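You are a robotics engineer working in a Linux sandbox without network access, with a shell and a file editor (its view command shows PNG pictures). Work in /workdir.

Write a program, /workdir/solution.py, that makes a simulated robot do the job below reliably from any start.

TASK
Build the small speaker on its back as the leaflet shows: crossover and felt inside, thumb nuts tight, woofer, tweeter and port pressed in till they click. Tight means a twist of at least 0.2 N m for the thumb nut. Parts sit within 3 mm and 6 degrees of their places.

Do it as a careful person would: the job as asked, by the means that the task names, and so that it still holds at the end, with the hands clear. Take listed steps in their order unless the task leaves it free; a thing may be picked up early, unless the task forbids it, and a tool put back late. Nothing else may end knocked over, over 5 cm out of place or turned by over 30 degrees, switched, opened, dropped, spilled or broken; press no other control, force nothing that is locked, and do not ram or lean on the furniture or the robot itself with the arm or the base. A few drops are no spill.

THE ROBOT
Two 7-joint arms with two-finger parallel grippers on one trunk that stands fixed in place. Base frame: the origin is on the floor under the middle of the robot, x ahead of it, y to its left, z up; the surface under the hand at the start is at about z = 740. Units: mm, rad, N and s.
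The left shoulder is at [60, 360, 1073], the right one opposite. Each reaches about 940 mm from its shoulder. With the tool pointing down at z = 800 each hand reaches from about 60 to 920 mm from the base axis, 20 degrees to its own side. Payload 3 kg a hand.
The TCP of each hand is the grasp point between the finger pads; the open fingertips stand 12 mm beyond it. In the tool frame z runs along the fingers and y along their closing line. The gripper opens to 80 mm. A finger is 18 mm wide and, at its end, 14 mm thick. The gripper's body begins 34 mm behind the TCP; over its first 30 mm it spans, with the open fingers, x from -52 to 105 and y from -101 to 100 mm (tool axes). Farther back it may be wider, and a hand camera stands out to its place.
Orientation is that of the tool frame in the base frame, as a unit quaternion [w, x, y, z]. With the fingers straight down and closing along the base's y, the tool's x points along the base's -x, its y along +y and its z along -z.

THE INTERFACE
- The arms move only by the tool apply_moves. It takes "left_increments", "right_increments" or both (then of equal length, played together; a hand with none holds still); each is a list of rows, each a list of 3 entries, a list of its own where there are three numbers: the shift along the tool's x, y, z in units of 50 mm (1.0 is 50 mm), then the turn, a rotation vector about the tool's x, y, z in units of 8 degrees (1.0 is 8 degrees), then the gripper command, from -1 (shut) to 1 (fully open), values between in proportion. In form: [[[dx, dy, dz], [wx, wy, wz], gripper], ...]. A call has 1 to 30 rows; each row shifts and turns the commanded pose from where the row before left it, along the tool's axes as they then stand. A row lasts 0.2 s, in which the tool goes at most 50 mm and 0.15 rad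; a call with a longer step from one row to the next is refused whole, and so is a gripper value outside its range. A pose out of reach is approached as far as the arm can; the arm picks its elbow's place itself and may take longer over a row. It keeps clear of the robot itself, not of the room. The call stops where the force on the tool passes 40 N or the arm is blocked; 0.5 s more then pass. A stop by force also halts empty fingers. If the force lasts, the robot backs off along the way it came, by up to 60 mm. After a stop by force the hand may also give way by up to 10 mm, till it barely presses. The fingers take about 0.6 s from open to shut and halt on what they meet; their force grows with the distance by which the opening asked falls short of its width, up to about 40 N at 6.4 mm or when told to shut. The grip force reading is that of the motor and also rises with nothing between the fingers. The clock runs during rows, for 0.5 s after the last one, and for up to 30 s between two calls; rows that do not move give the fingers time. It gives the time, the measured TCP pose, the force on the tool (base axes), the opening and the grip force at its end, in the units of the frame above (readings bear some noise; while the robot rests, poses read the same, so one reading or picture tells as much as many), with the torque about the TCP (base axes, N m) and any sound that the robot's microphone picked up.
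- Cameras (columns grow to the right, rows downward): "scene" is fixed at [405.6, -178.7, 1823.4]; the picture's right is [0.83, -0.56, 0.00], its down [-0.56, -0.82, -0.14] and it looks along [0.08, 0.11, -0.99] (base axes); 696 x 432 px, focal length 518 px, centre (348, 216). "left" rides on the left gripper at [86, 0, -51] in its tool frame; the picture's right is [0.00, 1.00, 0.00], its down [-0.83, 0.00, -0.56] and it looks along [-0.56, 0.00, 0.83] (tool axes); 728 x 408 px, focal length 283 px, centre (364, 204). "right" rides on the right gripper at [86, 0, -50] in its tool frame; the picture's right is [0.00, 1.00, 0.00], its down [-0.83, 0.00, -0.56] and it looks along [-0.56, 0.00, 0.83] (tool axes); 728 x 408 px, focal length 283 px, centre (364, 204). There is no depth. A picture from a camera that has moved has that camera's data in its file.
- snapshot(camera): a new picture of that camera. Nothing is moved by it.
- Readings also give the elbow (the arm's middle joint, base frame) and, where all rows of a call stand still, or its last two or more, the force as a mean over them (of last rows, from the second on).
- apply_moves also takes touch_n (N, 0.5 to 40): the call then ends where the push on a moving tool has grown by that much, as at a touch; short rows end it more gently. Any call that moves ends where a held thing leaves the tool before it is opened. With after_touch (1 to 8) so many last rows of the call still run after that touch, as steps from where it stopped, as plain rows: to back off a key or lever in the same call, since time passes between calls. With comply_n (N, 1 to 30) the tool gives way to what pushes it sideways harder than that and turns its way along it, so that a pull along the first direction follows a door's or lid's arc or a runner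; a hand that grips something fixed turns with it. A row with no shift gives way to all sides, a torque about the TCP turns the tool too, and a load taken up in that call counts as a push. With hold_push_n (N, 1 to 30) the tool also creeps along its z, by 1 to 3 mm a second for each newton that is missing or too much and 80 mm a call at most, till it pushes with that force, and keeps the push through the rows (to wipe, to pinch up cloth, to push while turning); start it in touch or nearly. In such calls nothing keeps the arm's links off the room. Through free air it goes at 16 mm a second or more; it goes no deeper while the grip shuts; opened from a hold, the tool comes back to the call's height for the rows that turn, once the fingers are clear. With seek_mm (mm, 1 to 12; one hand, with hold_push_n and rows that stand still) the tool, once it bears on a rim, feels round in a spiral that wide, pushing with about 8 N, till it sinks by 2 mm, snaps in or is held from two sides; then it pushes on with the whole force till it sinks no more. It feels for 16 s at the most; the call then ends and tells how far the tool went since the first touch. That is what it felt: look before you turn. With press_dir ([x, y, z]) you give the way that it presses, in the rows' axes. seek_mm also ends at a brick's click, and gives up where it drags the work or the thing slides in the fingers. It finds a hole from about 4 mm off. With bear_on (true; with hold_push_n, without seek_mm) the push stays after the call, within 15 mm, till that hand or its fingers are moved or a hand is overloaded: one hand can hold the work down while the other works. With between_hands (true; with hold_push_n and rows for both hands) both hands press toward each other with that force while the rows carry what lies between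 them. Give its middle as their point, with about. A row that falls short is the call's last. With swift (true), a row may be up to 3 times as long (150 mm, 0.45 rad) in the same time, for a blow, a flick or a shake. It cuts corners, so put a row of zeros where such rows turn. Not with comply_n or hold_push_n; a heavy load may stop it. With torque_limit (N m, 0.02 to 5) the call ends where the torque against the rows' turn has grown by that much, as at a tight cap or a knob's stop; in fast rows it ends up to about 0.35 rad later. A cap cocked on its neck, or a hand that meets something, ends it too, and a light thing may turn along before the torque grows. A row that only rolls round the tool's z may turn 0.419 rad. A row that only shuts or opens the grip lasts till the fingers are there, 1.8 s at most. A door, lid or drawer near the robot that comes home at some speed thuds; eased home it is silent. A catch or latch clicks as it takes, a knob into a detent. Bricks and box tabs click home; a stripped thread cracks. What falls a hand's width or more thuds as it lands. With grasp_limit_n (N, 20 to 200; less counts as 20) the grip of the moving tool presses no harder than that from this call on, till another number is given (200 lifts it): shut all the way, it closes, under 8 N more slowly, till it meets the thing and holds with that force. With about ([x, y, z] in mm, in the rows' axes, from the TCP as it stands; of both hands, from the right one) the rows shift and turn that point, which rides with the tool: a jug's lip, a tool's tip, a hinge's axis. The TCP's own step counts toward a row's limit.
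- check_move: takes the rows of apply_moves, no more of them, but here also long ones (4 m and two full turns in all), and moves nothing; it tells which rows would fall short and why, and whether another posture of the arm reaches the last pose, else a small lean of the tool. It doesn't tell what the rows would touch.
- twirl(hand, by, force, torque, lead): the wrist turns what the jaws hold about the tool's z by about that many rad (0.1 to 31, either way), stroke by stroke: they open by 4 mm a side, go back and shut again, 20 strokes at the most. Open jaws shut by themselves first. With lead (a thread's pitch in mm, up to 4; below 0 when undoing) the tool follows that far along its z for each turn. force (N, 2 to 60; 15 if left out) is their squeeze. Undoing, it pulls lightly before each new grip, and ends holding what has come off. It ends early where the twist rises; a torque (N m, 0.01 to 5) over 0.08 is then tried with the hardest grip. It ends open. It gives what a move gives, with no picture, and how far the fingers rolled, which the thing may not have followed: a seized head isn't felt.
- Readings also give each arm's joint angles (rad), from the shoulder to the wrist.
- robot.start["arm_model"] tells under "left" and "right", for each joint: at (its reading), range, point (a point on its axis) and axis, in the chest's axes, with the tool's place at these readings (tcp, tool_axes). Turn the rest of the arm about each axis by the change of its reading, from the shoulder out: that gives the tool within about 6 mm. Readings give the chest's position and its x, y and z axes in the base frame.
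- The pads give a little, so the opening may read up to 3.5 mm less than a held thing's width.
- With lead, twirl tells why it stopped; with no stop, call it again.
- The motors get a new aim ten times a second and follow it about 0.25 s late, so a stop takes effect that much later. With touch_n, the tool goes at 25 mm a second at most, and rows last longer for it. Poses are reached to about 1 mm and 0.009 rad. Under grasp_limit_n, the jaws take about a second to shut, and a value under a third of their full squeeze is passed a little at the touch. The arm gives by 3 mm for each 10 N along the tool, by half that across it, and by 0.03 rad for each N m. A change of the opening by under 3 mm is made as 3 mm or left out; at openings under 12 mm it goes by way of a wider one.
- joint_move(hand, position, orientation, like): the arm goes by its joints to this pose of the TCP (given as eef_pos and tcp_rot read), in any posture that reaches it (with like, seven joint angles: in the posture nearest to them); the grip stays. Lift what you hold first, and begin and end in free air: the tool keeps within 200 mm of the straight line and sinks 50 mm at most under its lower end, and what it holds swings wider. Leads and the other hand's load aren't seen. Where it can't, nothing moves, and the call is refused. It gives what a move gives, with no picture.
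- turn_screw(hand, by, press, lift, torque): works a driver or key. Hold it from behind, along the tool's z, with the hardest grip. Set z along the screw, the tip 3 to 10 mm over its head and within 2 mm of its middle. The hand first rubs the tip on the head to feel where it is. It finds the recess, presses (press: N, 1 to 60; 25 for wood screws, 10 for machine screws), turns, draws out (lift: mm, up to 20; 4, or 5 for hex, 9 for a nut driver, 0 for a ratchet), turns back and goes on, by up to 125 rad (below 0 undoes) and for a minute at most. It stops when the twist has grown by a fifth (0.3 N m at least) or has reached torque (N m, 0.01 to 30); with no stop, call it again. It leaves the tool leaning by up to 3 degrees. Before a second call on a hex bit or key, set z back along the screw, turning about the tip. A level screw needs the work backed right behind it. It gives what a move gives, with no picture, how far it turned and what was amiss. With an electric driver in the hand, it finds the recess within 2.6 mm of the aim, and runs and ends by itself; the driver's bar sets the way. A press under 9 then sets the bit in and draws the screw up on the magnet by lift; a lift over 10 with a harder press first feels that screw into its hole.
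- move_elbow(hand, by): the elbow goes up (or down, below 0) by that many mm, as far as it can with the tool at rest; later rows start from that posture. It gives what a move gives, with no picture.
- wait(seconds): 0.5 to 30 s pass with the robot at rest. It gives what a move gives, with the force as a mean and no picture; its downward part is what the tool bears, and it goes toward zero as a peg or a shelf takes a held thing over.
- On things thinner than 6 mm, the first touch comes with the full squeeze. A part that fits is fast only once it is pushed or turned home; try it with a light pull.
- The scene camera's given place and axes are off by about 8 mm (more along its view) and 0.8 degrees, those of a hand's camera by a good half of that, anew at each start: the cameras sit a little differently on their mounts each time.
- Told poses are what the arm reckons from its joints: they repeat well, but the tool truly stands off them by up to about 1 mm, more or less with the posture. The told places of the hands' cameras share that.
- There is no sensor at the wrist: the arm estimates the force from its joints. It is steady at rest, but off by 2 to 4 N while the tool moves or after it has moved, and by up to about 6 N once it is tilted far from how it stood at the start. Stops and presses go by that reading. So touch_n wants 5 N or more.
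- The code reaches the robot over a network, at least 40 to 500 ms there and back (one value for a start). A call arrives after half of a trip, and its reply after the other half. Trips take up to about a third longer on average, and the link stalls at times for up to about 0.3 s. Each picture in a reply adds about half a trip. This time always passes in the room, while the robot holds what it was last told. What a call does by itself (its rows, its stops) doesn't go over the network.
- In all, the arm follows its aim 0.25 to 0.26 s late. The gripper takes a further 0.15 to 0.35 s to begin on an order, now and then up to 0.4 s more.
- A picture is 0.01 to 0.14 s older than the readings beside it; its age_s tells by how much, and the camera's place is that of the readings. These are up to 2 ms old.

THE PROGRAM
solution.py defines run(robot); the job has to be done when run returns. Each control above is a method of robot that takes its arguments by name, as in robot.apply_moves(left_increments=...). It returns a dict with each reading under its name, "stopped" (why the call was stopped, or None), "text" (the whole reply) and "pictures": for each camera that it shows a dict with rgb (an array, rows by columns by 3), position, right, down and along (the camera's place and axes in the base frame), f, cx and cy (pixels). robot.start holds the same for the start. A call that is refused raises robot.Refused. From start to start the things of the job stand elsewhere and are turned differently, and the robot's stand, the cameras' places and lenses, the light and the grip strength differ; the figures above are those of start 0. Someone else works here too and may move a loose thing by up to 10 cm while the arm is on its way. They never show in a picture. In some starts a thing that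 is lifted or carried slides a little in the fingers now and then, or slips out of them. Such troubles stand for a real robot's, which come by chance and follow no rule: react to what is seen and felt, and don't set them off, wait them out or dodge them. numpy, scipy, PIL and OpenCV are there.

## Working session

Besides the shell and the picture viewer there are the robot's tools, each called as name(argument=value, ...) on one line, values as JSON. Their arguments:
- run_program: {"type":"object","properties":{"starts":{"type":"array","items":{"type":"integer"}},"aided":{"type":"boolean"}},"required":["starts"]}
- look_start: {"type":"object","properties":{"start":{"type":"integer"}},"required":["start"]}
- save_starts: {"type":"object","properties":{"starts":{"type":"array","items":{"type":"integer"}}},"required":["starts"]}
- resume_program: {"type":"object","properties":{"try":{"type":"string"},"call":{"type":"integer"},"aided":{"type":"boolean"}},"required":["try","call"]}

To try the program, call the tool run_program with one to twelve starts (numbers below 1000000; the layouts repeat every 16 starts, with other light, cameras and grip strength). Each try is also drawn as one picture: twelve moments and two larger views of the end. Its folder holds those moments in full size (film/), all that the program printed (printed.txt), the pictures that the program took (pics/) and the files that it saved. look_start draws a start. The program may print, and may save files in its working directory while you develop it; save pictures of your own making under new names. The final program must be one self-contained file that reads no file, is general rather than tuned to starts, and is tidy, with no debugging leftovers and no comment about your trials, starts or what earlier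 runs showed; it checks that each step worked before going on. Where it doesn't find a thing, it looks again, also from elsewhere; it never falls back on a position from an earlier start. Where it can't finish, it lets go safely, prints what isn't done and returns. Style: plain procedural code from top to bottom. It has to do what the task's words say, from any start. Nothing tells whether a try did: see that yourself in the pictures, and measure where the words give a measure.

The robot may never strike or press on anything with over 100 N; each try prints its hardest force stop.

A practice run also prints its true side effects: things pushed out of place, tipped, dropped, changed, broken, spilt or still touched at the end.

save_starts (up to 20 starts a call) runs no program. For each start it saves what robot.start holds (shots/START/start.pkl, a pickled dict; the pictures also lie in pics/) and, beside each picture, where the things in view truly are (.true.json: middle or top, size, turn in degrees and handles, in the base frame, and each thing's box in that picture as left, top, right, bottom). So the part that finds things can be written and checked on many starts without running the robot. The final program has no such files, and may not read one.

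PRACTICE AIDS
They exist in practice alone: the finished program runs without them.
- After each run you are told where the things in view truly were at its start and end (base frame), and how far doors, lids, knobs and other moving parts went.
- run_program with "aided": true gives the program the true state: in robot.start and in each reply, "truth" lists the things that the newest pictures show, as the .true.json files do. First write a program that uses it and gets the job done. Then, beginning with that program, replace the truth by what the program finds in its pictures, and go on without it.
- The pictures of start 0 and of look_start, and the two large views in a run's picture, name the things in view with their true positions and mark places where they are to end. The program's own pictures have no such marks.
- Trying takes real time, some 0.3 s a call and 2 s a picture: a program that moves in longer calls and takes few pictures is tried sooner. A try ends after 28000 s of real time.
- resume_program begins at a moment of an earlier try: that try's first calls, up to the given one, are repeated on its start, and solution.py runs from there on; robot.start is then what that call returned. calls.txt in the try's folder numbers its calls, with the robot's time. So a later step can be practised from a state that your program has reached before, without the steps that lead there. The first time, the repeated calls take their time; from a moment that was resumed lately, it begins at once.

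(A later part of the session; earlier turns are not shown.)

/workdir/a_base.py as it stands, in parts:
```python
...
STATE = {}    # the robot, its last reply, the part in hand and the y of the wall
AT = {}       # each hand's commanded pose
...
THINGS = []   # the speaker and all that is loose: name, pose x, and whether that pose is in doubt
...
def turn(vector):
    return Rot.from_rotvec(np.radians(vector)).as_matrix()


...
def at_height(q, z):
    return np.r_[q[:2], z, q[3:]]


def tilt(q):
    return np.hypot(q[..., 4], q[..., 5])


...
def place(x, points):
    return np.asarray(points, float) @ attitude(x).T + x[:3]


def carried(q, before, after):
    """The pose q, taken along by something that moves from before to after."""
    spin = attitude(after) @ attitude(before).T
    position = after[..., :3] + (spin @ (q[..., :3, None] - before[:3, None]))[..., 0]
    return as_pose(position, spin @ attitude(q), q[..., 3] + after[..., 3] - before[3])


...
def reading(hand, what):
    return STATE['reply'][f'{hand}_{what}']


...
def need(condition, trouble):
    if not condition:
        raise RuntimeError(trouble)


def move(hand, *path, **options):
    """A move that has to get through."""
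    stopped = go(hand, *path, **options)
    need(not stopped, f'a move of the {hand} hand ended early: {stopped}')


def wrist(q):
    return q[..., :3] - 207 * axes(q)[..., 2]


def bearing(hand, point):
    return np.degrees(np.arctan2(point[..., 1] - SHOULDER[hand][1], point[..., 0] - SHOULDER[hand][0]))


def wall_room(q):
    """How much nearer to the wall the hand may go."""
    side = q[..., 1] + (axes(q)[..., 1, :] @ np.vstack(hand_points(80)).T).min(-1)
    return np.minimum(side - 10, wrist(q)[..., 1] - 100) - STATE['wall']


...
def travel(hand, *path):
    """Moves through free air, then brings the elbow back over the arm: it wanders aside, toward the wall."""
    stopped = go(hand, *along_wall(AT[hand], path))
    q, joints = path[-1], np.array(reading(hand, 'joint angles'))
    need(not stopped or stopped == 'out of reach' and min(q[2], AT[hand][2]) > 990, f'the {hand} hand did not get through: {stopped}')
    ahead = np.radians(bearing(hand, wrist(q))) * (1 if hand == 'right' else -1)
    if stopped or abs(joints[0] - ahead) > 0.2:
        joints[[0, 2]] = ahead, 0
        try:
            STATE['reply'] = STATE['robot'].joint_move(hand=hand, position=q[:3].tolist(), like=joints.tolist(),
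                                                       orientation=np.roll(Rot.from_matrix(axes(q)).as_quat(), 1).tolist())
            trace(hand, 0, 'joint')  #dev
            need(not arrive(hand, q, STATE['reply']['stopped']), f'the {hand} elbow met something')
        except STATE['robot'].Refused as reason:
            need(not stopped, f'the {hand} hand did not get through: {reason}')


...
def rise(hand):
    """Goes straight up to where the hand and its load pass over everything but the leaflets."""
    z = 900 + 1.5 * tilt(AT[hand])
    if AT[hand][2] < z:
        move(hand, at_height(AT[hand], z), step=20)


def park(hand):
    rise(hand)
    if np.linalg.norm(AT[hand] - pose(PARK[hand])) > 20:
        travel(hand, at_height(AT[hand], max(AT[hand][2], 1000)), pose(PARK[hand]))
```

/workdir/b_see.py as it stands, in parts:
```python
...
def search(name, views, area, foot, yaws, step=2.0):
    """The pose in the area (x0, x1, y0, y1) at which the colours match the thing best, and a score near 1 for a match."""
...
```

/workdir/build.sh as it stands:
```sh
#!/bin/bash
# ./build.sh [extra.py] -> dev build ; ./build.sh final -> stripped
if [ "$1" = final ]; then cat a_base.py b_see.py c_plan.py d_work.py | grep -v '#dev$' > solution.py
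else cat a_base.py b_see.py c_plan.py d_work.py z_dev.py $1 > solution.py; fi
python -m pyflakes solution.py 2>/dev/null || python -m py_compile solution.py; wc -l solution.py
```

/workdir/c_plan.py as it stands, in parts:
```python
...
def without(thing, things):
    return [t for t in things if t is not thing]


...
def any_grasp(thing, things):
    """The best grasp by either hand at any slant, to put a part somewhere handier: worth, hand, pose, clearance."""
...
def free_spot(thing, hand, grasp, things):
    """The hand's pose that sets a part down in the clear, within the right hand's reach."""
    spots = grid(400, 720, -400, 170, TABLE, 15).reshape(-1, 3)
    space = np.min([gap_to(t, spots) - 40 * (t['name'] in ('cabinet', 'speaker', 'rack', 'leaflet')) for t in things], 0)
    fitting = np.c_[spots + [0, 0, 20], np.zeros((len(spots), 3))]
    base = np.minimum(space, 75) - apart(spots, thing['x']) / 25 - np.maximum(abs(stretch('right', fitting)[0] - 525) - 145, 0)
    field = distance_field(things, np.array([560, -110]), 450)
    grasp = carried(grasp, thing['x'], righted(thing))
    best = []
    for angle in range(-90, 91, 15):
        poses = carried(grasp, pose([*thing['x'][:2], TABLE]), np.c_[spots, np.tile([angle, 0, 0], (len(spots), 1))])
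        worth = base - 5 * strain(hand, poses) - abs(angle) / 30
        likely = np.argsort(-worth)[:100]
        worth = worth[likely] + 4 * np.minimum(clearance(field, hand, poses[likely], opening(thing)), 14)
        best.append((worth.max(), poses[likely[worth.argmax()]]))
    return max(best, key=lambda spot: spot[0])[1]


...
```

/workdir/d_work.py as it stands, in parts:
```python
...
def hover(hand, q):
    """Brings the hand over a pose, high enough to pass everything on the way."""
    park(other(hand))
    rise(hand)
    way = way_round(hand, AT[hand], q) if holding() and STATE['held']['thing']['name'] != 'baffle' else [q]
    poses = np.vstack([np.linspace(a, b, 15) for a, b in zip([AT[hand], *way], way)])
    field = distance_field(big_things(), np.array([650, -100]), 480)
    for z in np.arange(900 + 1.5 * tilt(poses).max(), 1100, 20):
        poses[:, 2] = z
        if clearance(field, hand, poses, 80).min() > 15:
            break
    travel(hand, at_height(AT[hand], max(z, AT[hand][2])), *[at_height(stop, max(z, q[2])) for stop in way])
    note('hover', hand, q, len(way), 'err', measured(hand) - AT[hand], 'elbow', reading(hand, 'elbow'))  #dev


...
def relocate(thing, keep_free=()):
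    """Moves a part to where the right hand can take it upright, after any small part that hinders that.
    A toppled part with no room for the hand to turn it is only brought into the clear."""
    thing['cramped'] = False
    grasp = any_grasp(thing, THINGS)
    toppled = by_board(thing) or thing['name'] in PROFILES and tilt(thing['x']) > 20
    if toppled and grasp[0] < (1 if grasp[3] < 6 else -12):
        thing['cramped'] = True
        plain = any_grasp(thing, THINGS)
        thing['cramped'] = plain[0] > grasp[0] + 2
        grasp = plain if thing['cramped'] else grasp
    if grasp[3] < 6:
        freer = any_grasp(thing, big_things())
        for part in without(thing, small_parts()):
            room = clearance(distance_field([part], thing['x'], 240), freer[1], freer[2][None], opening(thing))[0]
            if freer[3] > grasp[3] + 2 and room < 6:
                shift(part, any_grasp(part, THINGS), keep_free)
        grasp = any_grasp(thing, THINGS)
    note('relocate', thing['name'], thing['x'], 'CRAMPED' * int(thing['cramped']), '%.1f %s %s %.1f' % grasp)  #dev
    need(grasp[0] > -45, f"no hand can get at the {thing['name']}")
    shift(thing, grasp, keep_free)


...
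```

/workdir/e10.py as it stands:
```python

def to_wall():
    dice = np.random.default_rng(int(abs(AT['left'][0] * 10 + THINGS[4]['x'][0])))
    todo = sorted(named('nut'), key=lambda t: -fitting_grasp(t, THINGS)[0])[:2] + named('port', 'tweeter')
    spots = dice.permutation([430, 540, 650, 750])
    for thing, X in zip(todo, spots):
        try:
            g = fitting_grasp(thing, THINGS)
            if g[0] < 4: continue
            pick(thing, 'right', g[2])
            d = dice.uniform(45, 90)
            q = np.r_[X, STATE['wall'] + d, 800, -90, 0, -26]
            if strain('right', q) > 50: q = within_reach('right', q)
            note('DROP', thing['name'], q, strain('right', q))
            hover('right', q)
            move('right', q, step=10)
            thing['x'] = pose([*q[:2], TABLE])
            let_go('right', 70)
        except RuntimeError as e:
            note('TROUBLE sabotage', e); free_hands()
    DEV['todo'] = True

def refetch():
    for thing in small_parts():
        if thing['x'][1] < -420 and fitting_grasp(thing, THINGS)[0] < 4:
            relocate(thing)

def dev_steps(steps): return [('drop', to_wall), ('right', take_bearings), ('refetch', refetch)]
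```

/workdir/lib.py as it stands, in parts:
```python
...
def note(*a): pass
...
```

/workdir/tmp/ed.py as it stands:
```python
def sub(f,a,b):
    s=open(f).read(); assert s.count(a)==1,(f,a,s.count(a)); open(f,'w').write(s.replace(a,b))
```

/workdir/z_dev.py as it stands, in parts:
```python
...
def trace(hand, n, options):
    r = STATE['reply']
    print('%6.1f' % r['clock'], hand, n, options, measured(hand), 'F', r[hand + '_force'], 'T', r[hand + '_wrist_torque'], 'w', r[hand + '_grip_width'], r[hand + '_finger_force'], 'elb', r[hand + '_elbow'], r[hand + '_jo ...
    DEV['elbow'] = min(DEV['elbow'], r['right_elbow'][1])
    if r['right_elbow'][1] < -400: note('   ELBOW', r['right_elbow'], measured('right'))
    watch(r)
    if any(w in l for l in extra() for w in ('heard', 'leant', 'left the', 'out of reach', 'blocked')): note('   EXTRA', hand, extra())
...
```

```bash
cd /workdir && cat > tmp/p1.py <<'EOF'
import sys; sys.path.insert(0, 'tmp')
from ed import sub
sub('a_base.py', "        joints[[0, 2]] = ahead, 0\n", "        joints[:3] = ahead, joints[1] * np.cos(joints[2]), 0\n")
sub('c_plan.py', '''    """The hand's pose that sets a part down in the clear, within the right hand's reach."""''',
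 '''    """The hand's pose that sets a part down in the clear, within the right hand's reach.
    A part that lay cramped is also turned so that the next grasp can stand it up."""''')
sub('c_plan.py', '''        best.append((worth.max(), poses[likely[worth.argmax()]]))
''', '''        q = poses[likely[worth.argmax()]]
        ease = any_grasp(dict(name=thing['name'], x=carried(thing['x'], grasp, q)), things)[0] if thing.get('cramped') else 0
        best.append((worth.max() + 3 * ease, q))
''')
sub('d_work.py', '''    A toppled part with no room for the hand to turn it is only brought into the clear."""
    thing['cramped'] = False
''', '''    A toppled part with no room for the hand to turn it is only brought into the clear."""
    thing['cramped'], x = False, thing['x']
    if tilt(x) > 170:
        ways_over = [np.r_[x[:4], turn([0, 0, angle])[:2, :2] @ x[4:]] for angle in range(0, 360, 90)]
        thing['x'] = max(ways_over, key=lambda way: any_grasp(dict(thing, x=way), without(thing, THINGS))[0])
''')
EOF
python tmp/p1.py; cat > e11.py <<'EOF'

def elbows():
    def show(tag): note(tag, AT['right'], np.round(reading('right', 'joint angles'), 2), reading('right', 'elbow'))
    for far in ([533, 95, 933, -19, 20.6, -8.3], [450, 100, 920, 40, 0, 0], [700, 120, 900, 60, 0, 0], [420, -100, 940, 0, 20, 0]):
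        for near in ([429, -500, 930, -109, -8, -20.6], [540, -470, 932, -55.5, 3.7, -5.6], [520, -430, 900, -10, 0, 0]):
            far_, near_ = np.array(far, float), np.array(near, float)
            try:
                hover('right', at_height(far_, 860)); show('far')
                move('right', at_height(far_, 870)); rise('right'); show('  up')
                hover('right', at_height(near_, 760)); show('near')
            except RuntimeError as e:
                note('TROUBLE', e)

def dev_steps(steps): return [('elbows', elbows)]
EOF
./build.sh e11.py
```

```text
1675 solution.py
```

run_program(starts=[327], aided=true)

```text
start 327: the program ran to its end; ended at 229 s after 83 calls; force stops 0; side effects: none; picture: runs/051_start327/film.png
truly, at the start (base frame, mm): speaker cabinet middle [673.0, -61.0, 789.0], turned -82.0 degrees; crossover board middle [437.0, -50.0, 754.0], turned 80.0 degrees; felt block middle [918.0, 185.0, 753.0], turned 72.0 degrees; baffle board middle [596.0, -235.0, 766.0], turned -89.0 degrees; woofer middle [725.0, 80.0, 759.0], turned 51.0 degrees; tweeter middle [519.0, -6.0, 752.0], turned -109.0 degrees; port tube middle [440.0, 116.0, 758.0], turned 91.0 degrees; thumb nut middle [459.0, 68.0, 747.0], turned 108.0 degrees; thumb nut middle [601.0, 105.0, 747.0], turned -140.0 degrees; thumb nut middle [754.0, -308.0, 747.0], turned -116.0 degrees; thumb nut middle [678.0, -415.0, 747.0], turned -22.0 degrees; short glass valve middle [641.0, 305.0, 788.0], turned -90.0 degrees; baffle rest middle [574.0, -236.0, 751.0], turned -89.0 degrees; tall glass valve middle [765.0, 305.0, 802.0], turned -90.0 degrees; short glass valve middle [703.0, 365.0, 788.0], turned -90.0 degrees; transformer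 module middle [703.0, 305.0, 775.0], turned -90.0 degrees
truly, at the end (base frame, mm): speaker cabinet middle [673.0, -61.0, 789.0], turned -82.0 degrees; crossover board middle [437.0, -50.0, 754.0], turned 80.0 degrees; felt block middle [918.0, 185.0, 753.0], turned 72.0 degrees; baffle board middle [596.0, -235.0, 766.0], turned -89.0 degrees; woofer middle [725.0, 80.0, 759.0], turned 51.0 degrees; tweeter middle [519.0, -6.0, 752.0], turned -109.0 degrees; port tube middle [440.0, 116.0, 758.0], turned 91.0 degrees; thumb nut middle [459.0, 68.0, 747.0], turned 108.0 degrees; thumb nut middle [601.0, 105.0, 747.0], turned -140.0 degrees; thumb nut middle [754.0, -308.0, 747.0], turned -116.0 degrees; thumb nut middle [678.0, -415.0, 747.0], turned -22.0 degrees; baffle rest middle [574.0, -236.0, 751.0], turned -89.0 degrees; control knob middle [572.0, 375.0, 754.0], turned -90.0 degrees; control knob middle [572.0, 328.0, 754.0], turned -90.0 degrees; short glass valve middle [641.0, 305.0, 788.0], turned -90.0 degrees; control knob middle [572.0, 281.0, 754.0], turned -90.0 degrees
The speaker is built.
```

```bash
cd /workdir && awk '$1>50' runs/051_start327/trace.txt | python3 -c "
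import sys,re
for l in sys.stdin:
    m=re.search(r'^\s*(\S+) right (\d+) (\S+) .*?\[([^\]]*)\] F .* elb \[([^\]]*)\] \[([^\]]*)\]',l)
    if m: print(m[1],m[3][:5].ljust(5),' '.join('%4.0f'%float(v) for v in m[4].split()),'| elb',' '.join('%4.0f'%float(v) for v in m[5].split(',')),'|',' '.join('%5.2f'%float(v) for v in m[6].split(',')))
"; grep 'TROUB\|EXTRA' runs/051_start327/log.txt
```

```text
51.7 {}     533   95  933  -19   21   -8 | elb  200 -206 1325 |  0.84  0.43 -0.01  1.88 -0.54  0.76  1.54
53.0 {}     532   95  870  -19   21   -8 | elb  217 -186 1301 |  0.85  0.54 -0.04  1.88 -0.58  0.65  1.61
54.7 {}     533   95  933  -19   20   -8 | elb  200 -207 1325 |  0.84  0.43 -0.01  1.88 -0.53  0.76  1.54
59.5 {}     427 -500  933 -109   -8  -21 | elb   84 -362 1399 | -0.32 -0.18  0.07  2.68 -0.55  0.77  2.07
64.4 {}     533   96  933  -19   21   -8 | elb  240 -241 1318 |  0.41  0.48  0.47  1.85 -0.80  0.87  1.69
66.1 joint  533   95  934  -19   20   -8 | elb  210 -216 1325 |  0.71  0.44  0.13  1.88 -0.61  0.78  1.58
67.3 {}     533   96  871  -19   21   -8 | elb  229 -197 1300 |  0.73  0.55  0.09  1.87 -0.67  0.69  1.66
69.0 {}     533   94  934  -19   20   -8 | elb  210 -216 1325 |  0.71  0.44  0.12  1.88 -0.60  0.78  1.58
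73.8 {}     540 -470  933  -55    4   -5 | elb  147 -377 1387 |  0.09  0.02 -0.30  2.47 -0.13  0.57  0.86
75.3 joint  540 -470  933  -55    4   -6 | elb  147 -377 1387 |  0.09  0.02 -0.30  2.47 -0.14  0.57  0.87
81.6 {}     532   95  932  -19   21   -9 | elb  214 -218 1324 |  0.68  0.44  0.16  1.87 -0.63  0.80  1.59
82.8 {}     532   95  870  -19   21   -8 | elb  232 -200 1300 |  0.71  0.55  0.12  1.87 -0.70  0.70  1.68
84.5 {}     532   95  934  -19   21   -8 | elb  213 -218 1325 |  0.69  0.44  0.15  1.88 -0.62  0.79  1.59
88.8 {}     519 -430  934  -10    0    0 | elb  133 -373 1391 |  0.04 -0.03 -0.20  2.50 -0.00  0.66  0.02
93.2 {}     449  101  900   40   -0   -0 | elb  210 -231 1333 |  0.59  0.40  0.29  2.01 -0.17  0.75  0.28
94.5 joint  450  100  900   40   -0   -0 | elb  193 -217 1334 |  0.79  0.39  0.08  2.01 -0.04  0.74  0.20
95.6 {}     450   99  870   40   -0   -0 | elb  203 -207 1323 |  0.79  0.44  0.08  2.02 -0.05  0.68  0.20
96.9 {}     450  100  900   40   -0    0 | elb  193 -217 1335 |  0.78  0.39  0.09  2.02 -0.05  0.74  0.20
103.2 {}     430 -500  933 -109   -8  -20 | elb   85 -364 1399 | -0.30 -0.18  0.05  2.67 -0.55  0.78  2.07
109.1 {}     450  100  932   40   -0   -0 | elb  212 -252 1341 |  0.41  0.37  0.48  2.00 -0.23  0.83  0.32
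110.7 joint  450  100  933   40   -0   -0 | elb  187 -231 1345 |  0.73  0.34  0.15  2.00 -0.07  0.82  0.22
112.0 {}     450  100  870   40   -0    0 | elb  209 -211 1323 |  0.73  0.45  0.14  2.02 -0.09  0.68  0.23
113.2 {}     450  100  901   40   -0    0 | elb  198 -222 1335 |  0.72  0.39  0.15  2.02 -0.08  0.74  0.22
117.8 {}     540 -470  910  -56    4   -6 | elb  165 -373 1382 |  0.17  0.08 -0.38  2.48 -0.10  0.52  0.85
119.5 joint  540 -470  910  -56    4   -6 | elb  164 -379 1382 | -0.07  0.07 -0.15  2.48 -0.15  0.52  0.88
125.7 {}     450  101  910   40    0   -0 | elb  223 -247 1333 |  0.41  0.41  0.48  2.00 -0.27  0.79  0.35
127.2 joint  450  100  910   40   -0   -0 | elb  199 -228 1337 |  0.68  0.38  0.20  2.01 -0.10  0.77  0.24
128.5 {}     450  100  870   40   -0   -0 | elb  213 -215 1323 |  0.69  0.45  0.19  2.02 -0.13  0.69  0.26
129.8 {}     450  100  900   40   -0   -0 | elb  202 -225 1334 |  0.68  0.39  0.20  2.01 -0.11  0.74  0.25
134.6 {}     520 -430  900  -10   -0    0 | elb  159 -371 1384 |  0.10  0.06 -0.25  2.51  0.02  0.58  0.01
136.1 joint  520 -430  900  -10   -0   -0 | elb  158 -375 1384 | -0.13  0.05 -0.02  2.51 -0.00  0.58  0.02
141.4 {}     700  120  900   60   -0   -0 | elb  326 -179 1131 |  0.53  1.15  0.29  0.72 -0.27  1.31 -0.33
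142.7 {}     700  119  870   60   -0   -0 | elb  328 -179 1121 |  0.52  1.18  0.28  0.74 -0.28  1.26 -0.32
144.7 {}     699  119  899   60   -0   -0 | elb  326 -180 1134 |  0.52  1.14  0.29  0.73 -0.27  1.30 -0.33
151.2 {}     429 -502  933 -109   -8  -21 | elb   84 -364 1399 | -0.29 -0.18  0.04  2.68 -0.56  0.77  2.08
157.8 {}     699  120  933   60    0   -0 | elb  328 -184 1136 |  0.46  1.15  0.50  0.67 -0.46  1.39 -0.29
159.1 {}     699  120  870   60    0   -0 | elb  333 -187 1119 |  0.45  1.20  0.48  0.74 -0.47  1.28 -0.27
160.3 {}     700  120  900   60    0   -0 | elb  331 -187 1130 |  0.45  1.17  0.48  0.73 -0.46  1.32 -0.28
165.3 {}     540 -471  910  -56    4   -6 | elb  163 -385 1382 | -0.29  0.07  0.08  2.48 -0.18  0.51  0.90
171.7 {}     699  120  910   60   -0    0 | elb  331 -189 1135 |  0.44  1.15  0.50  0.73 -0.47  1.33 -0.27
173.4 joint  700  120  910   60   -0    0 | elb  324 -179 1139 |  0.53  1.12  0.26  0.73 -0.24  1.31 -0.34
174.7 {}     700  120  870   60    0    0 | elb  327 -179 1124 |  0.53  1.17  0.26  0.75 -0.24  1.24 -0.33
175.9 {}     700  120  900   60   -0    0 | elb  325 -179 1136 |  0.53  1.13  0.26  0.74 -0.24  1.29 -0.34
180.7 {}     520 -430  900  -10   -0    0 | elb  158 -374 1384 | -0.08  0.05 -0.07  2.51  0.01  0.58  0.02
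184.2 {}     420  -99  930    0   20   -0 | elb   77 -312 1396 |  0.03 -0.15  0.61  2.73 -0.44  0.29  1.05
186.2 joint  420 -101  930    0   20   -0 | elb   94 -335 1397 |  0.56 -0.13  0.04  2.72 -0.65  0.32  1.20
187.4 {}     420 -100  870    0   20   -0 | elb  150 -307 1382 |  0.50  0.07  0.04  2.66 -1.04  0.21  1.55
188.9 {}     420 -100  929    0   20   -0 | elb   93 -334 1397 |  0.54 -0.13  0.07  2.72 -0.64  0.32  1.19
194.5 {}     429 -500  933 -109   -8  -21 | elb   84 -363 1399 | -0.30 -0.18  0.05  2.68 -0.55  0.78  2.07
199.9 {}     419 -100  933    0   20   -0 | elb   82 -325 1397 |  0.29 -0.14  0.33  2.73 -0.53  0.31  1.11
201.5 joint  420 -100  933    0   20   -0 | elb   92 -338 1397 |  0.60 -0.13  0.00  2.72 -0.64  0.33  1.19
202.8 {}     420 -100  870   -0   20   -0 | elb  150 -306 1382 |  0.53  0.07  0.01  2.66 -1.04  0.21  1.55
204.3 {}     419 -100  929    0   20   -0 | elb   94 -335 1397 |  0.56 -0.13  0.04  2.72 -0.64  0.32  1.19
207.9 {}     540 -470  930  -56    4   -6 | elb  151 -375 1386 |  0.22  0.03 -0.43  2.47 -0.12  0.57  0.86
209.8 joint  540 -470  930  -56    4   -6 | elb  150 -379 1386 | -0.16  0.03 -0.05  2.47 -0.15  0.56  0.89
214.7 {}     420 -100  930   -0   20   -0 | elb   80 -318 1396 |  0.13 -0.15  0.50  2.73 -0.48  0.29  1.08
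216.6 joint  420 -100  930   -0   20   -0 | elb   94 -335 1397 |  0.57 -0.13  0.03  2.72 -0.64  0.32  1.19
217.9 {}     419 -100  870   -0   20    0 | elb  150 -307 1382 |  0.51  0.07  0.03  2.66 -1.03  0.21  1.54
219.4 {}     419 -101  930   -0   20    0 | elb   93 -334 1397 |  0.54 -0.13  0.06  2.72 -0.63  0.32  1.18
222.8 {}     519 -430  930  -10    0    0 | elb  135 -375 1391 |  0.38 -0.02 -0.53  2.50 -0.01  0.65  0.03
224.8 joint  520 -430  930  -10    0   -0 | elb  135 -375 1390 |  0.38 -0.02 -0.53  2.50 -0.02  0.65  0.04
226.6 {}     570 -370 1030    0   -0   -0 | elb  122 -371 1394 |  0.43 -0.07 -0.45  2.26 -0.04  0.95  0.01
228.5 joint  570 -370 1030   -0   -0   -0 | elb  122 -362 1394 |  0.05 -0.07 -0.07  2.26 -0.01  0.95 -0.01
```

```bash
cd /workdir && cat > tmp/tr.py <<'EOF'
import sys,re
for l in open(sys.argv[1] + '/trace.txt'):
    m=re.search(r'^\s*(\S+) right (\d+) (\S+) .*?\[([^\]]*)\] F .* elb \[([^\]]*)\] \[([^\]]*)\]',l)
    if m and float(sys.argv[2]) <= float(m[1]) <= float(sys.argv[3]): print(m[1],m[3][:5].ljust(5),' '.join('%4.0f'%float(v) for v in m[4].split()),'| elb',' '.join('%4.0f'%float(v) for v in m[5].split(',')),'|',' '.join('%5.2f'%float(v) for v in m[6].split(',')))
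EOF
python tmp/tr.py runs/050_start327 420 470; cat > tmp/w6.py <<'EOF'
import re, glob, numpy as np
for f in sorted(glob.glob('runs/03[2-8]*/trace.txt') + glob.glob('runs/04*/trace.txt') + glob.glob('runs/050*/trace.txt')):
    out = []
    for l in open(f):
        if ' right ' not in l[:16]: continue
        m = re.search(r'\[([^\]]*)\] F .* elb \[([^\]]*)\] \[([^\]]*)\]', l)
        j = np.array(m[3].split(','), float)
        if j[0] < -0.6 or abs(j[2]) > 1.3: out.append((float(l[:6]), m[1].split()[:3], j[:3].tolist()))
    if out: print(f, len(out), out[0], out[-1])
EOF
python tmp/w6.py
```

```text
421.4 {}     655 -400  763   -5   11   -1 | elb  312 -397 1277 | -0.17  0.64  0.08  2.12 -0.23  0.20  0.19
423.9 {}     655 -400  915   -5   11   -1 | elb  227 -387 1352 | -0.25  0.29  0.18  2.19 -0.12  0.48  0.11
430.3 {}     430 -504  932 -109   -8  -21 | elb   86 -367 1399 | -0.26 -0.17  0.00  2.67 -0.56  0.77  2.08
437.2 {'tou  430 -504  787 -109   -8  -21 | elb  245 -259 1322 | -2.33 -0.52  2.22  2.67  0.16  0.26  1.68
439.1 {}     429 -504  787 -109   -8  -21 | elb  245 -259 1323 | -2.32 -0.52  2.21  2.68  0.16  0.26  1.68
441.2 {'tou  429 -505  758 -109   -8  -21 | elb  270 -256 1300 | -2.43 -0.60  2.35  2.64  0.28  0.20  1.62
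443.2 {}     429 -505  757 -109   -8  -21 | elb  271 -256 1300 | -2.43 -0.60  2.35  2.64  0.28  0.20  1.62
445.9 {}     430 -505  934 -109   -8  -20 | elb  119 -221 1363 | -1.43 -0.50  1.25  2.69  0.15  0.68  1.55
454.8 {}     533   95  933  -19   21   -8 | elb  105 -123 1293 | -1.49 -0.65  2.23  1.90  0.20  0.69  1.08
462.1 {'tou  533   96  784  -19   21   -8 | elb  133  -75 1215 | -1.64 -0.92  2.44  1.85  0.35  0.47  1.06
463.8 {'tou  533   95  765  -19   21   -8 | elb  137  -70 1203 | -1.66 -0.96  2.46  1.84  0.37  0.45  1.06
465.1 {'tou  533   96  757  -19   21   -8 | elb  138  -68 1197 | -1.66 -0.97  2.47  1.83  0.38  0.44  1.06
466.6 {}     533   96  756  -19   21   -8 | elb  139  -68 1197 | -1.66 -0.98  2.47  1.83  0.38  0.44  1.06
469.2 {}     533   96  932  -19   21   -8 | elb  104 -121 1292 | -1.48 -0.66  2.23  1.90  0.21  0.69  1.07
runs/033_start43/trace.txt 5 (86.1, ['430.2', '34.5', '975.9'], [2.407, 0.836, -1.354]) (153.2, ['475.', '-175.6', '950.7'], [2.15, 0.529, -1.723])
runs/033_start45/trace.txt 14 (199.4, ['414.9', '79.9', '929.5'], [2.419, 1.089, -1.34]) (369.5, ['425.', '-84.9', '932.1'], [-1.218, 0.443, 1.723])
runs/033_start68/trace.txt 5 (67.0, ['430.4', '50.2', '930.2'], [2.363, 0.977, -1.321]) (196.8, ['569.9', '-370.5', '1028.8'], [1.567, 0.628, -1.726])
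runs/033_start72/trace.txt 9 (173.6, ['399.8', '65.3', '929.9'], [2.334, 0.595, -1.353]) (221.1, ['474.1', '-159.7', '973.'], [-0.721, -0.386, 1.255])
runs/034_start34/trace.txt 3 (293.6, ['295.2', '-254.4', '909.6'], [-0.527, -1.464, 1.328]) (298.8, ['570.4', '-370.1', '1029.3'], [-0.648, -0.079, 0.621])
runs/034_start42/trace.txt 28 (1373.9, ['270.', '-218.2', '908.8'], [-0.398, -1.724, 1.401]) (1870.7, ['570.3', '-369.9', '1030.'], [-0.649, -0.08, 0.623])
runs/040_start130/trace.txt 10 (69.3, ['430.1', '-10.4', '930.1'], [2.351, 0.637, -1.431]) (1219.7, ['570.5', '-369.9', '1030.'], [1.599, 0.539, -1.73])
runs/040_start142/trace.txt 8 (322.9, ['444.6', '49.7', '930.5'], [2.41, 1.293, -1.354]) (580.9, ['569.5', '-369.', '1029.2'], [1.67, 0.401, -1.763])
runs/041_start144/trace.txt 44 (243.8, ['310.4', '-320.9', '908.3'], [-0.841, -1.712, 1.401]) (708.1, ['570.4', '-369.6', '1029.5'], [-0.794, -0.087, 0.764])
runs/041_start147/trace.txt 40 (610.7, ['326.4', '-368.8', '905.'], [-0.901, -1.08, 1.203]) (1368.7, ['570.4', '-370.2', '1030.'], [-0.792, -0.087, 0.763])
runs/050_start327/trace.txt 20 (140.7, ['430.4', '-498.', '800.'], [-2.279, -0.468, 2.082]) (489.6, ['569.4', '-369.5', '1029.9'], [-0.604, -0.079, 0.579])
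runs/050_start328/trace.txt 4 (90.1, ['430.5', '-529.', '800.5'], [-2.3, -0.539, 2.126]) (100.3, ['674.4', '6.6', '938.2'], [-2.107, -0.773, 2.471])
```

```bash
cd /workdir && cat > tmp/p1.py <<'EOF'
import sys; sys.path.insert(0, 'tmp')
from ed import sub
sub('a_base.py', '''def wall_room(q):''', '''def shoulder_aim(hand, q):
    """The first joint's angle at which the elbow stands over the arm."""
    return np.radians(bearing(hand, wrist(q))) * (1 if hand == 'right' else -1)


def wall_room(q):''')
sub('a_base.py', '''    ahead = np.radians(bearing(hand, wrist(q))) * (1 if hand == 'right' else -1)
    if stopped or abs(joints[0] - ahead) > 0.2:
        joints[:3] = ahead, joints[1] * np.cos(joints[2]), 0
''', '''    if stopped or abs(joints[0] - shoulder_aim(hand, q)) > 0.2:
        joints[:3] = shoulder_aim(hand, q), joints[1] * np.cos(joints[2]), 0
''')
sub('a_base.py', '''        except STATE['robot'].Refused as reason:
            need(not stopped,''', '''        except STATE['robot'].Refused as reason:
            note('   REFUSED', joints, reason)  #dev
            need(not stopped,''')
sub('d_work.py', '''    """Brings the hand over a pose, high enough to pass everything on the way."""''',
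'''    """Brings the hand over a pose, high enough to pass everything on the way.
    If the elbow would swing into the wall on the way down, the arm starts afresh from its parking place."""''')
sub('d_work.py', '''    note('hover', hand''', '''    if wall_room(q) < 60 and reading(hand, 'joint angles')[0] < shoulder_aim(hand, q) - 0.3:
        note('   AFRESH', reading(hand, 'joint angles'))  #dev
        park(hand)
        travel(hand, at_height(q, max(z, q[2])))
    note('hover', hand''')
EOF
python tmp/p1.py; cat > e11.py <<'EOF'

def elbows():
    flip = np.array([429, -500, 790, -109, -8, -20.6])
    for far in ([533, 95, 933, -19, 20.6, -8.3], [450, 100, 920, 40, 0, 0], [560, -300, 900, 0, 0, 0], None):
        for near in ([540, -470, 800, -55.5, 3.7, -5.6], [520, -430, 800, -10, 0, 0]):
            try:
                hover('right', flip); move('right', flip, step=10)
                if far: hover('right', at_height(np.array(far, float), 860))
                hover('right', np.array(near, float)); move('right', np.array(near, float), step=10)
            except RuntimeError as e:
                note('TROUBLE', e); rise('right')

def dev_steps(steps): return [('elbows', elbows)]
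EOF
./build.sh e11.py
```

```text
1684 solution.py
```

run_program(starts=[327], aided=true)

```text
start 327: the program ran to its end; ended at 306 s after 88 calls; force stops 0; side effects: none; picture: runs/052_start327/film.png
truly, at the start (base frame, mm): speaker cabinet middle [673.0, -61.0, 789.0], turned -82.0 degrees; crossover board middle [437.0, -50.0, 754.0], turned 80.0 degrees; felt block middle [918.0, 185.0, 753.0], turned 72.0 degrees; baffle board middle [596.0, -235.0, 766.0], turned -89.0 degrees; woofer middle [725.0, 80.0, 759.0], turned 51.0 degrees; tweeter middle [519.0, -6.0, 752.0], turned -109.0 degrees; port tube middle [440.0, 116.0, 758.0], turned 91.0 degrees; thumb nut middle [459.0, 68.0, 747.0], turned 108.0 degrees; thumb nut middle [601.0, 105.0, 747.0], turned -140.0 degrees; thumb nut middle [754.0, -308.0, 747.0], turned -116.0 degrees; thumb nut middle [678.0, -415.0, 747.0], turned -22.0 degrees; short glass valve middle [641.0, 305.0, 788.0], turned -90.0 degrees; baffle rest middle [574.0, -236.0, 751.0], turned -89.0 degrees; tall glass valve middle [765.0, 305.0, 802.0], turned -90.0 degrees; short glass valve middle [703.0, 365.0, 788.0], turned -90.0 degrees; transformer module middle [703.0, 305.0, 775.0], turned -90.0 degrees
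truly, at the end (base frame, mm): speaker cabinet middle [673.0, -61.0, 789.0], turned -82.0 degrees; crossover board middle [437.0, -50.0, 754.0], turned 80.0 degrees; felt block middle [918.0, 185.0, 753.0], turned 72.0 degrees; baffle board middle [596.0, -235.0, 766.0], turned -89.0 degrees; woofer middle [725.0, 80.0, 759.0], turned 51.0 degrees; tweeter middle [519.0, -6.0, 752.0], turned -109.0 degrees; port tube middle [440.0, 116.0, 758.0], turned 91.0 degrees; thumb nut middle [459.0, 68.0, 747.0], turned 108.0 degrees; thumb nut middle [601.0, 105.0, 747.0], turned -140.0 degrees; thumb nut middle [754.0, -308.0, 747.0], turned -116.0 degrees; thumb nut middle [678.0, -415.0, 747.0], turned -22.0 degrees; baffle rest middle [574.0, -236.0, 751.0], turned -89.0 degrees; control knob middle [572.0, 375.0, 754.0], turned -90.0 degrees; control knob middle [572.0, 328.0, 754.0], turned -90.0 degrees; short glass valve middle [641.0, 305.0, 788.0], turned -90.0 degrees; control knob middle [572.0, 281.0, 754.0], turned -90.0 degrees
The speaker is built.
```

```bash
cd /workdir && python tmp/tr.py runs/052_start327 50 900; grep 'TROUB\|EXTRA\|AFRESH\|REFUSED' runs/052_start327/log.txt | cut -c1-260
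```

```text
51.4 {}     643  -64  959    6   -0    0 | elb  252 -280 1325 |  0.34  0.44  0.15  1.77 -0.07  0.94  0.41
70.5 {}     428 -499  933 -109   -8  -21 | elb   84 -362 1399 | -0.31 -0.18  0.06  2.68 -0.55  0.77  2.07
74.5 {}     427 -500  790 -109   -8  -21 | elb  239 -270 1331 | -2.33 -0.48  2.21  2.69  0.04  0.27  1.78
77.0 {}     428 -498  933 -109   -8  -20 | elb  113 -226 1366 | -1.38 -0.48  1.22  2.71  0.12  0.68  1.59
82.3 {}     532   96  934  -19   21   -9 | elb  107 -124 1294 | -1.50 -0.65  2.24  1.90  0.18  0.69  1.09
87.8 joint  533   95  934  -19   20   -8 | elb  163 -175 1321 |  1.23  0.47 -0.44  1.90 -0.27  0.69  1.37
92.5 {}     540 -470  934  -55    3   -5 | elb  149 -371 1387 |  0.64  0.03 -0.85  2.46 -0.09  0.58  0.83
95.0 joint  540 -470  933  -56    4   -5 | elb  149 -376 1387 |  0.23  0.03 -0.44  2.46 -0.13  0.58  0.86
98.7 {}     540 -470  800  -56    4   -5 | elb  254 -361 1336 |  0.12  0.39 -0.30  2.46  0.12  0.24  0.70
100.8 {}     539 -470  910  -56    4   -6 | elb  166 -372 1382 |  0.23  0.08 -0.44  2.48 -0.09  0.51  0.84
105.2 {}     429 -500  933 -109   -8  -20 | elb   85 -363 1399 | -0.31 -0.18  0.06  2.68 -0.55  0.77  2.07
109.1 {}     428 -500  790 -109   -8  -20 | elb  240 -271 1331 | -2.35 -0.48  2.21  2.68  0.03  0.27  1.78
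111.6 {}     429 -499  934 -109   -8  -20 | elb  114 -226 1366 | -1.39 -0.48  1.22  2.70  0.12  0.68  1.59
117.0 {}     532   96  933  -19   21   -8 | elb  107 -125 1295 | -1.50 -0.64  2.25  1.90  0.18  0.69  1.09
122.5 joint  533   95  933  -19   21   -8 | elb  163 -174 1321 |  1.23  0.47 -0.44  1.90 -0.27  0.69  1.38
127.7 {}     520 -430  933  -10    0    0 | elb  133 -379 1391 |  0.62 -0.03 -0.77  2.50 -0.04  0.67  0.05
131.0 joint  520 -430  934  -10    0    0 | elb  133 -375 1391 |  0.31 -0.03 -0.46  2.50 -0.02  0.67  0.03
134.7 {}     520 -430  800  -10    0    0 | elb  243 -347 1343 |  0.21  0.35 -0.31  2.49  0.32  0.34 -0.21
136.6 {}     519 -430  900  -10   -0   -0 | elb  159 -367 1384 |  0.30  0.06 -0.45  2.52  0.05  0.58 -0.01
142.2 {}     429 -500  934 -109   -8  -21 | elb   84 -363 1399 | -0.30 -0.18  0.05  2.68 -0.55  0.78  2.08
146.1 {}     428 -500  791 -109   -8  -21 | elb  239 -269 1331 | -2.33 -0.48  2.20  2.69  0.03  0.27  1.78
148.6 {}     429 -499  934 -109   -8  -21 | elb  113 -226 1366 | -1.38 -0.48  1.22  2.70  0.11  0.68  1.59
155.0 {}     450  101  934   40   -0   -0 | elb  284 -311 1305 | -0.11  0.63  1.07  1.96 -0.68  0.97  0.61
157.1 joint  450  100  933   40   -0   -0 | elb  209 -250 1342 |  0.45  0.36  0.44  2.00 -0.21  0.82  0.30
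161.8 {}     539 -471  911  -56    4   -5 | elb  163 -380 1382 | -0.12  0.07 -0.10  2.48 -0.14  0.52  0.88
165.1 {}     540 -470  801  -55    4   -6 | elb  248 -390 1339 | -0.11  0.37 -0.12  2.46 -0.17  0.24  0.92
167.1 {}     539 -470  910  -55    4   -6 | elb  163 -380 1382 | -0.10  0.07 -0.11  2.48 -0.15  0.52  0.88
171.5 {}     429 -499  933 -109   -8  -21 | elb   84 -363 1399 | -0.31 -0.18  0.06  2.68 -0.55  0.78  2.08
175.4 {}     428 -500  790 -109   -8  -21 | elb  239 -270 1331 | -2.33 -0.48  2.21  2.69  0.03  0.27  1.78
177.9 {}     427 -498  934 -109   -8  -21 | elb  112 -225 1366 | -1.38 -0.48  1.21  2.71  0.11  0.68  1.59
184.5 {}     449  101  933   40    0   -0 | elb  285 -311 1304 | -0.11  0.64  1.08  1.96 -0.69  0.97  0.62
186.7 joint  450  100  934   40   -0   -0 | elb  208 -250 1342 |  0.45  0.36  0.44  2.00 -0.20  0.83  0.30
191.3 {}     520 -431  900  -10    0    0 | elb  158 -375 1384 | -0.13  0.05 -0.02  2.52  0.01  0.57  0.02
194.2 {}     520 -430  800  -10    0    0 | elb  238 -385 1346 | -0.13  0.33 -0.02  2.50  0.02  0.31  0.01
196.1 {}     520 -430  899  -10    0   -0 | elb  158 -374 1384 | -0.12  0.05 -0.03  2.52  0.00  0.57  0.02
201.5 {}     429 -500  932 -109   -8  -21 | elb   85 -362 1399 | -0.32 -0.18  0.07  2.68 -0.55  0.77  2.08
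205.4 {}     429 -500  790 -109   -8  -21 | elb  239 -270 1331 | -2.34 -0.48  2.21  2.69  0.03  0.27  1.78
207.9 {}     429 -499  933 -109   -8  -21 | elb  113 -226 1366 | -1.38 -0.48  1.22  2.71  0.11  0.68  1.59
213.4 {}     560 -299  934    0   -0   -0 | elb  173 -407 1376 | -1.07  0.21  1.19  2.36 -0.29  0.73  0.33
216.1 joint  560 -300  933    0   -0   -0 | elb  166 -353 1382 | -0.11  0.08  0.23  2.37 -0.03  0.69  0.14
219.4 {}     540 -470  910  -56    4   -6 | elb  163 -383 1382 | -0.23  0.07  0.01  2.48 -0.17  0.51  0.90
222.8 {}     540 -470  800  -56    4   -6 | elb  246 -400 1338 | -0.19  0.37 -0.05  2.45 -0.27  0.24  0.99
224.8 {}     540 -470  909  -56    4   -6 | elb  163 -383 1382 | -0.21  0.07 -0.00  2.48 -0.17  0.51  0.90
229.0 {}     428 -500  933 -109   -8  -21 | elb   83 -363 1399 | -0.30 -0.18  0.05  2.68 -0.55  0.77  2.08
232.9 {}     428 -500  790 -109   -8  -21 | elb  239 -270 1331 | -2.34 -0.48  2.21  2.69  0.02  0.27  1.78
235.3 {}     428 -498  934 -109   -8  -21 | elb  112 -225 1366 | -1.37 -0.49  1.21  2.71  0.12  0.68  1.59
240.7 {}     559 -298  934    0    0   -0 | elb  171 -404 1377 | -1.07  0.20  1.19  2.37 -0.28  0.72  0.32
243.3 joint  560 -300  934    0    0   -0 | elb  165 -353 1382 | -0.10  0.07  0.23  2.37 -0.04  0.70  0.14
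245.8 {}     519 -430  900  -10    0    0 | elb  157 -376 1384 | -0.24  0.05  0.09  2.52  0.00  0.57  0.02
248.7 {}     519 -430  800  -10    0    0 | elb  236 -395 1346 | -0.22  0.33  0.06  2.50 -0.06  0.31  0.06
250.5 {}     520 -430  900  -10    0    0 | elb  157 -376 1384 | -0.24  0.05  0.08  2.52 -0.00  0.57  0.02
255.6 {}     429 -500  933 -109   -8  -21 | elb   86 -356 1399 | -0.42 -0.18  0.17  2.68 -0.52  0.76  2.05
256.9 joint  429 -500  933 -109   -8  -21 | elb   85 -361 1399 | -0.33 -0.18  0.08  2.68 -0.54  0.77  2.07
260.8 {}     429 -500  791 -109   -8  -21 | elb  238 -270 1331 | -2.34 -0.48  2.21  2.69  0.03  0.27  1.78
263.4 {}     428 -499  934 -109   -8  -20 | elb  113 -226 1366 | -1.38 -0.48  1.22  2.70  0.11  0.68  1.59
267.4 {}     539 -468  934  -56    4   -6 | elb  143 -392 1387 | -1.41  0.05  1.19  2.47 -0.24  0.58  0.94
270.5 joint  540 -470  933  -56    4   -6 | elb  147 -381 1387 | -0.49  0.02  0.27  2.46 -0.17  0.58  0.89
274.2 {}     539 -470  800  -56    3   -6 | elb  241 -423 1338 | -0.39  0.37  0.12  2.44 -0.46  0.28  1.14
276.3 {}     540 -470  911  -56    3   -6 | elb  162 -388 1382 | -0.46  0.07  0.24  2.47 -0.20  0.53  0.93
280.4 {}     428 -500  934 -109   -8  -21 | elb   87 -349 1398 | -0.53 -0.19  0.28  2.68 -0.49  0.76  2.03
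281.9 joint  429 -500  934 -109   -8  -21 | elb   85 -362 1399 | -0.33 -0.18  0.07  2.67 -0.55  0.77  2.07
285.8 {}     428 -500  790 -109   -8  -21 | elb  239 -270 1331 | -2.34 -0.48  2.21  2.69  0.03  0.27  1.78
288.3 {}     428 -499  934 -109   -8  -21 | elb  113 -226 1366 | -1.38 -0.48  1.22  2.71  0.12  0.68  1.59
293.6 {}     519 -429  934  -10    0   -0 | elb  135 -360 1391 | -1.04 -0.04  0.90  2.50  0.05  0.67 -0.01
296.2 joint  520 -430  933  -10   -0   -0 | elb  134 -370 1391 | -0.36 -0.02  0.21  2.50  0.01  0.67  0.02
299.9 {}     520 -430  800  -10   -0   -0 | elb  234 -405 1346 | -0.32  0.33  0.14  2.50 -0.14  0.32  0.13
301.7 {}     520 -430  900  -10    0   -0 | elb  157 -378 1384 | -0.35  0.05  0.20  2.52 -0.02  0.57  0.04
303.8 {}     570 -370 1029    0   -0    0 | elb  123 -356 1393 | -0.27 -0.07  0.25  2.25  0.02  0.95 -0.04
305.4 joint  570 -370 1030    0   -0    0 | elb  122 -361 1394 | -0.02 -0.07 -0.00  2.26  0.01  0.95 -0.02
```

```bash
cd /workdir && sed -i 's/shoulder_aim(hand, q) - 0.3:/shoulder_aim(hand, q) - 0.2:/' d_work.py && echo "DEV['tries'] = 2" >> e10.py && ./build.sh e10.py
```

```text
1700 solution.py
```

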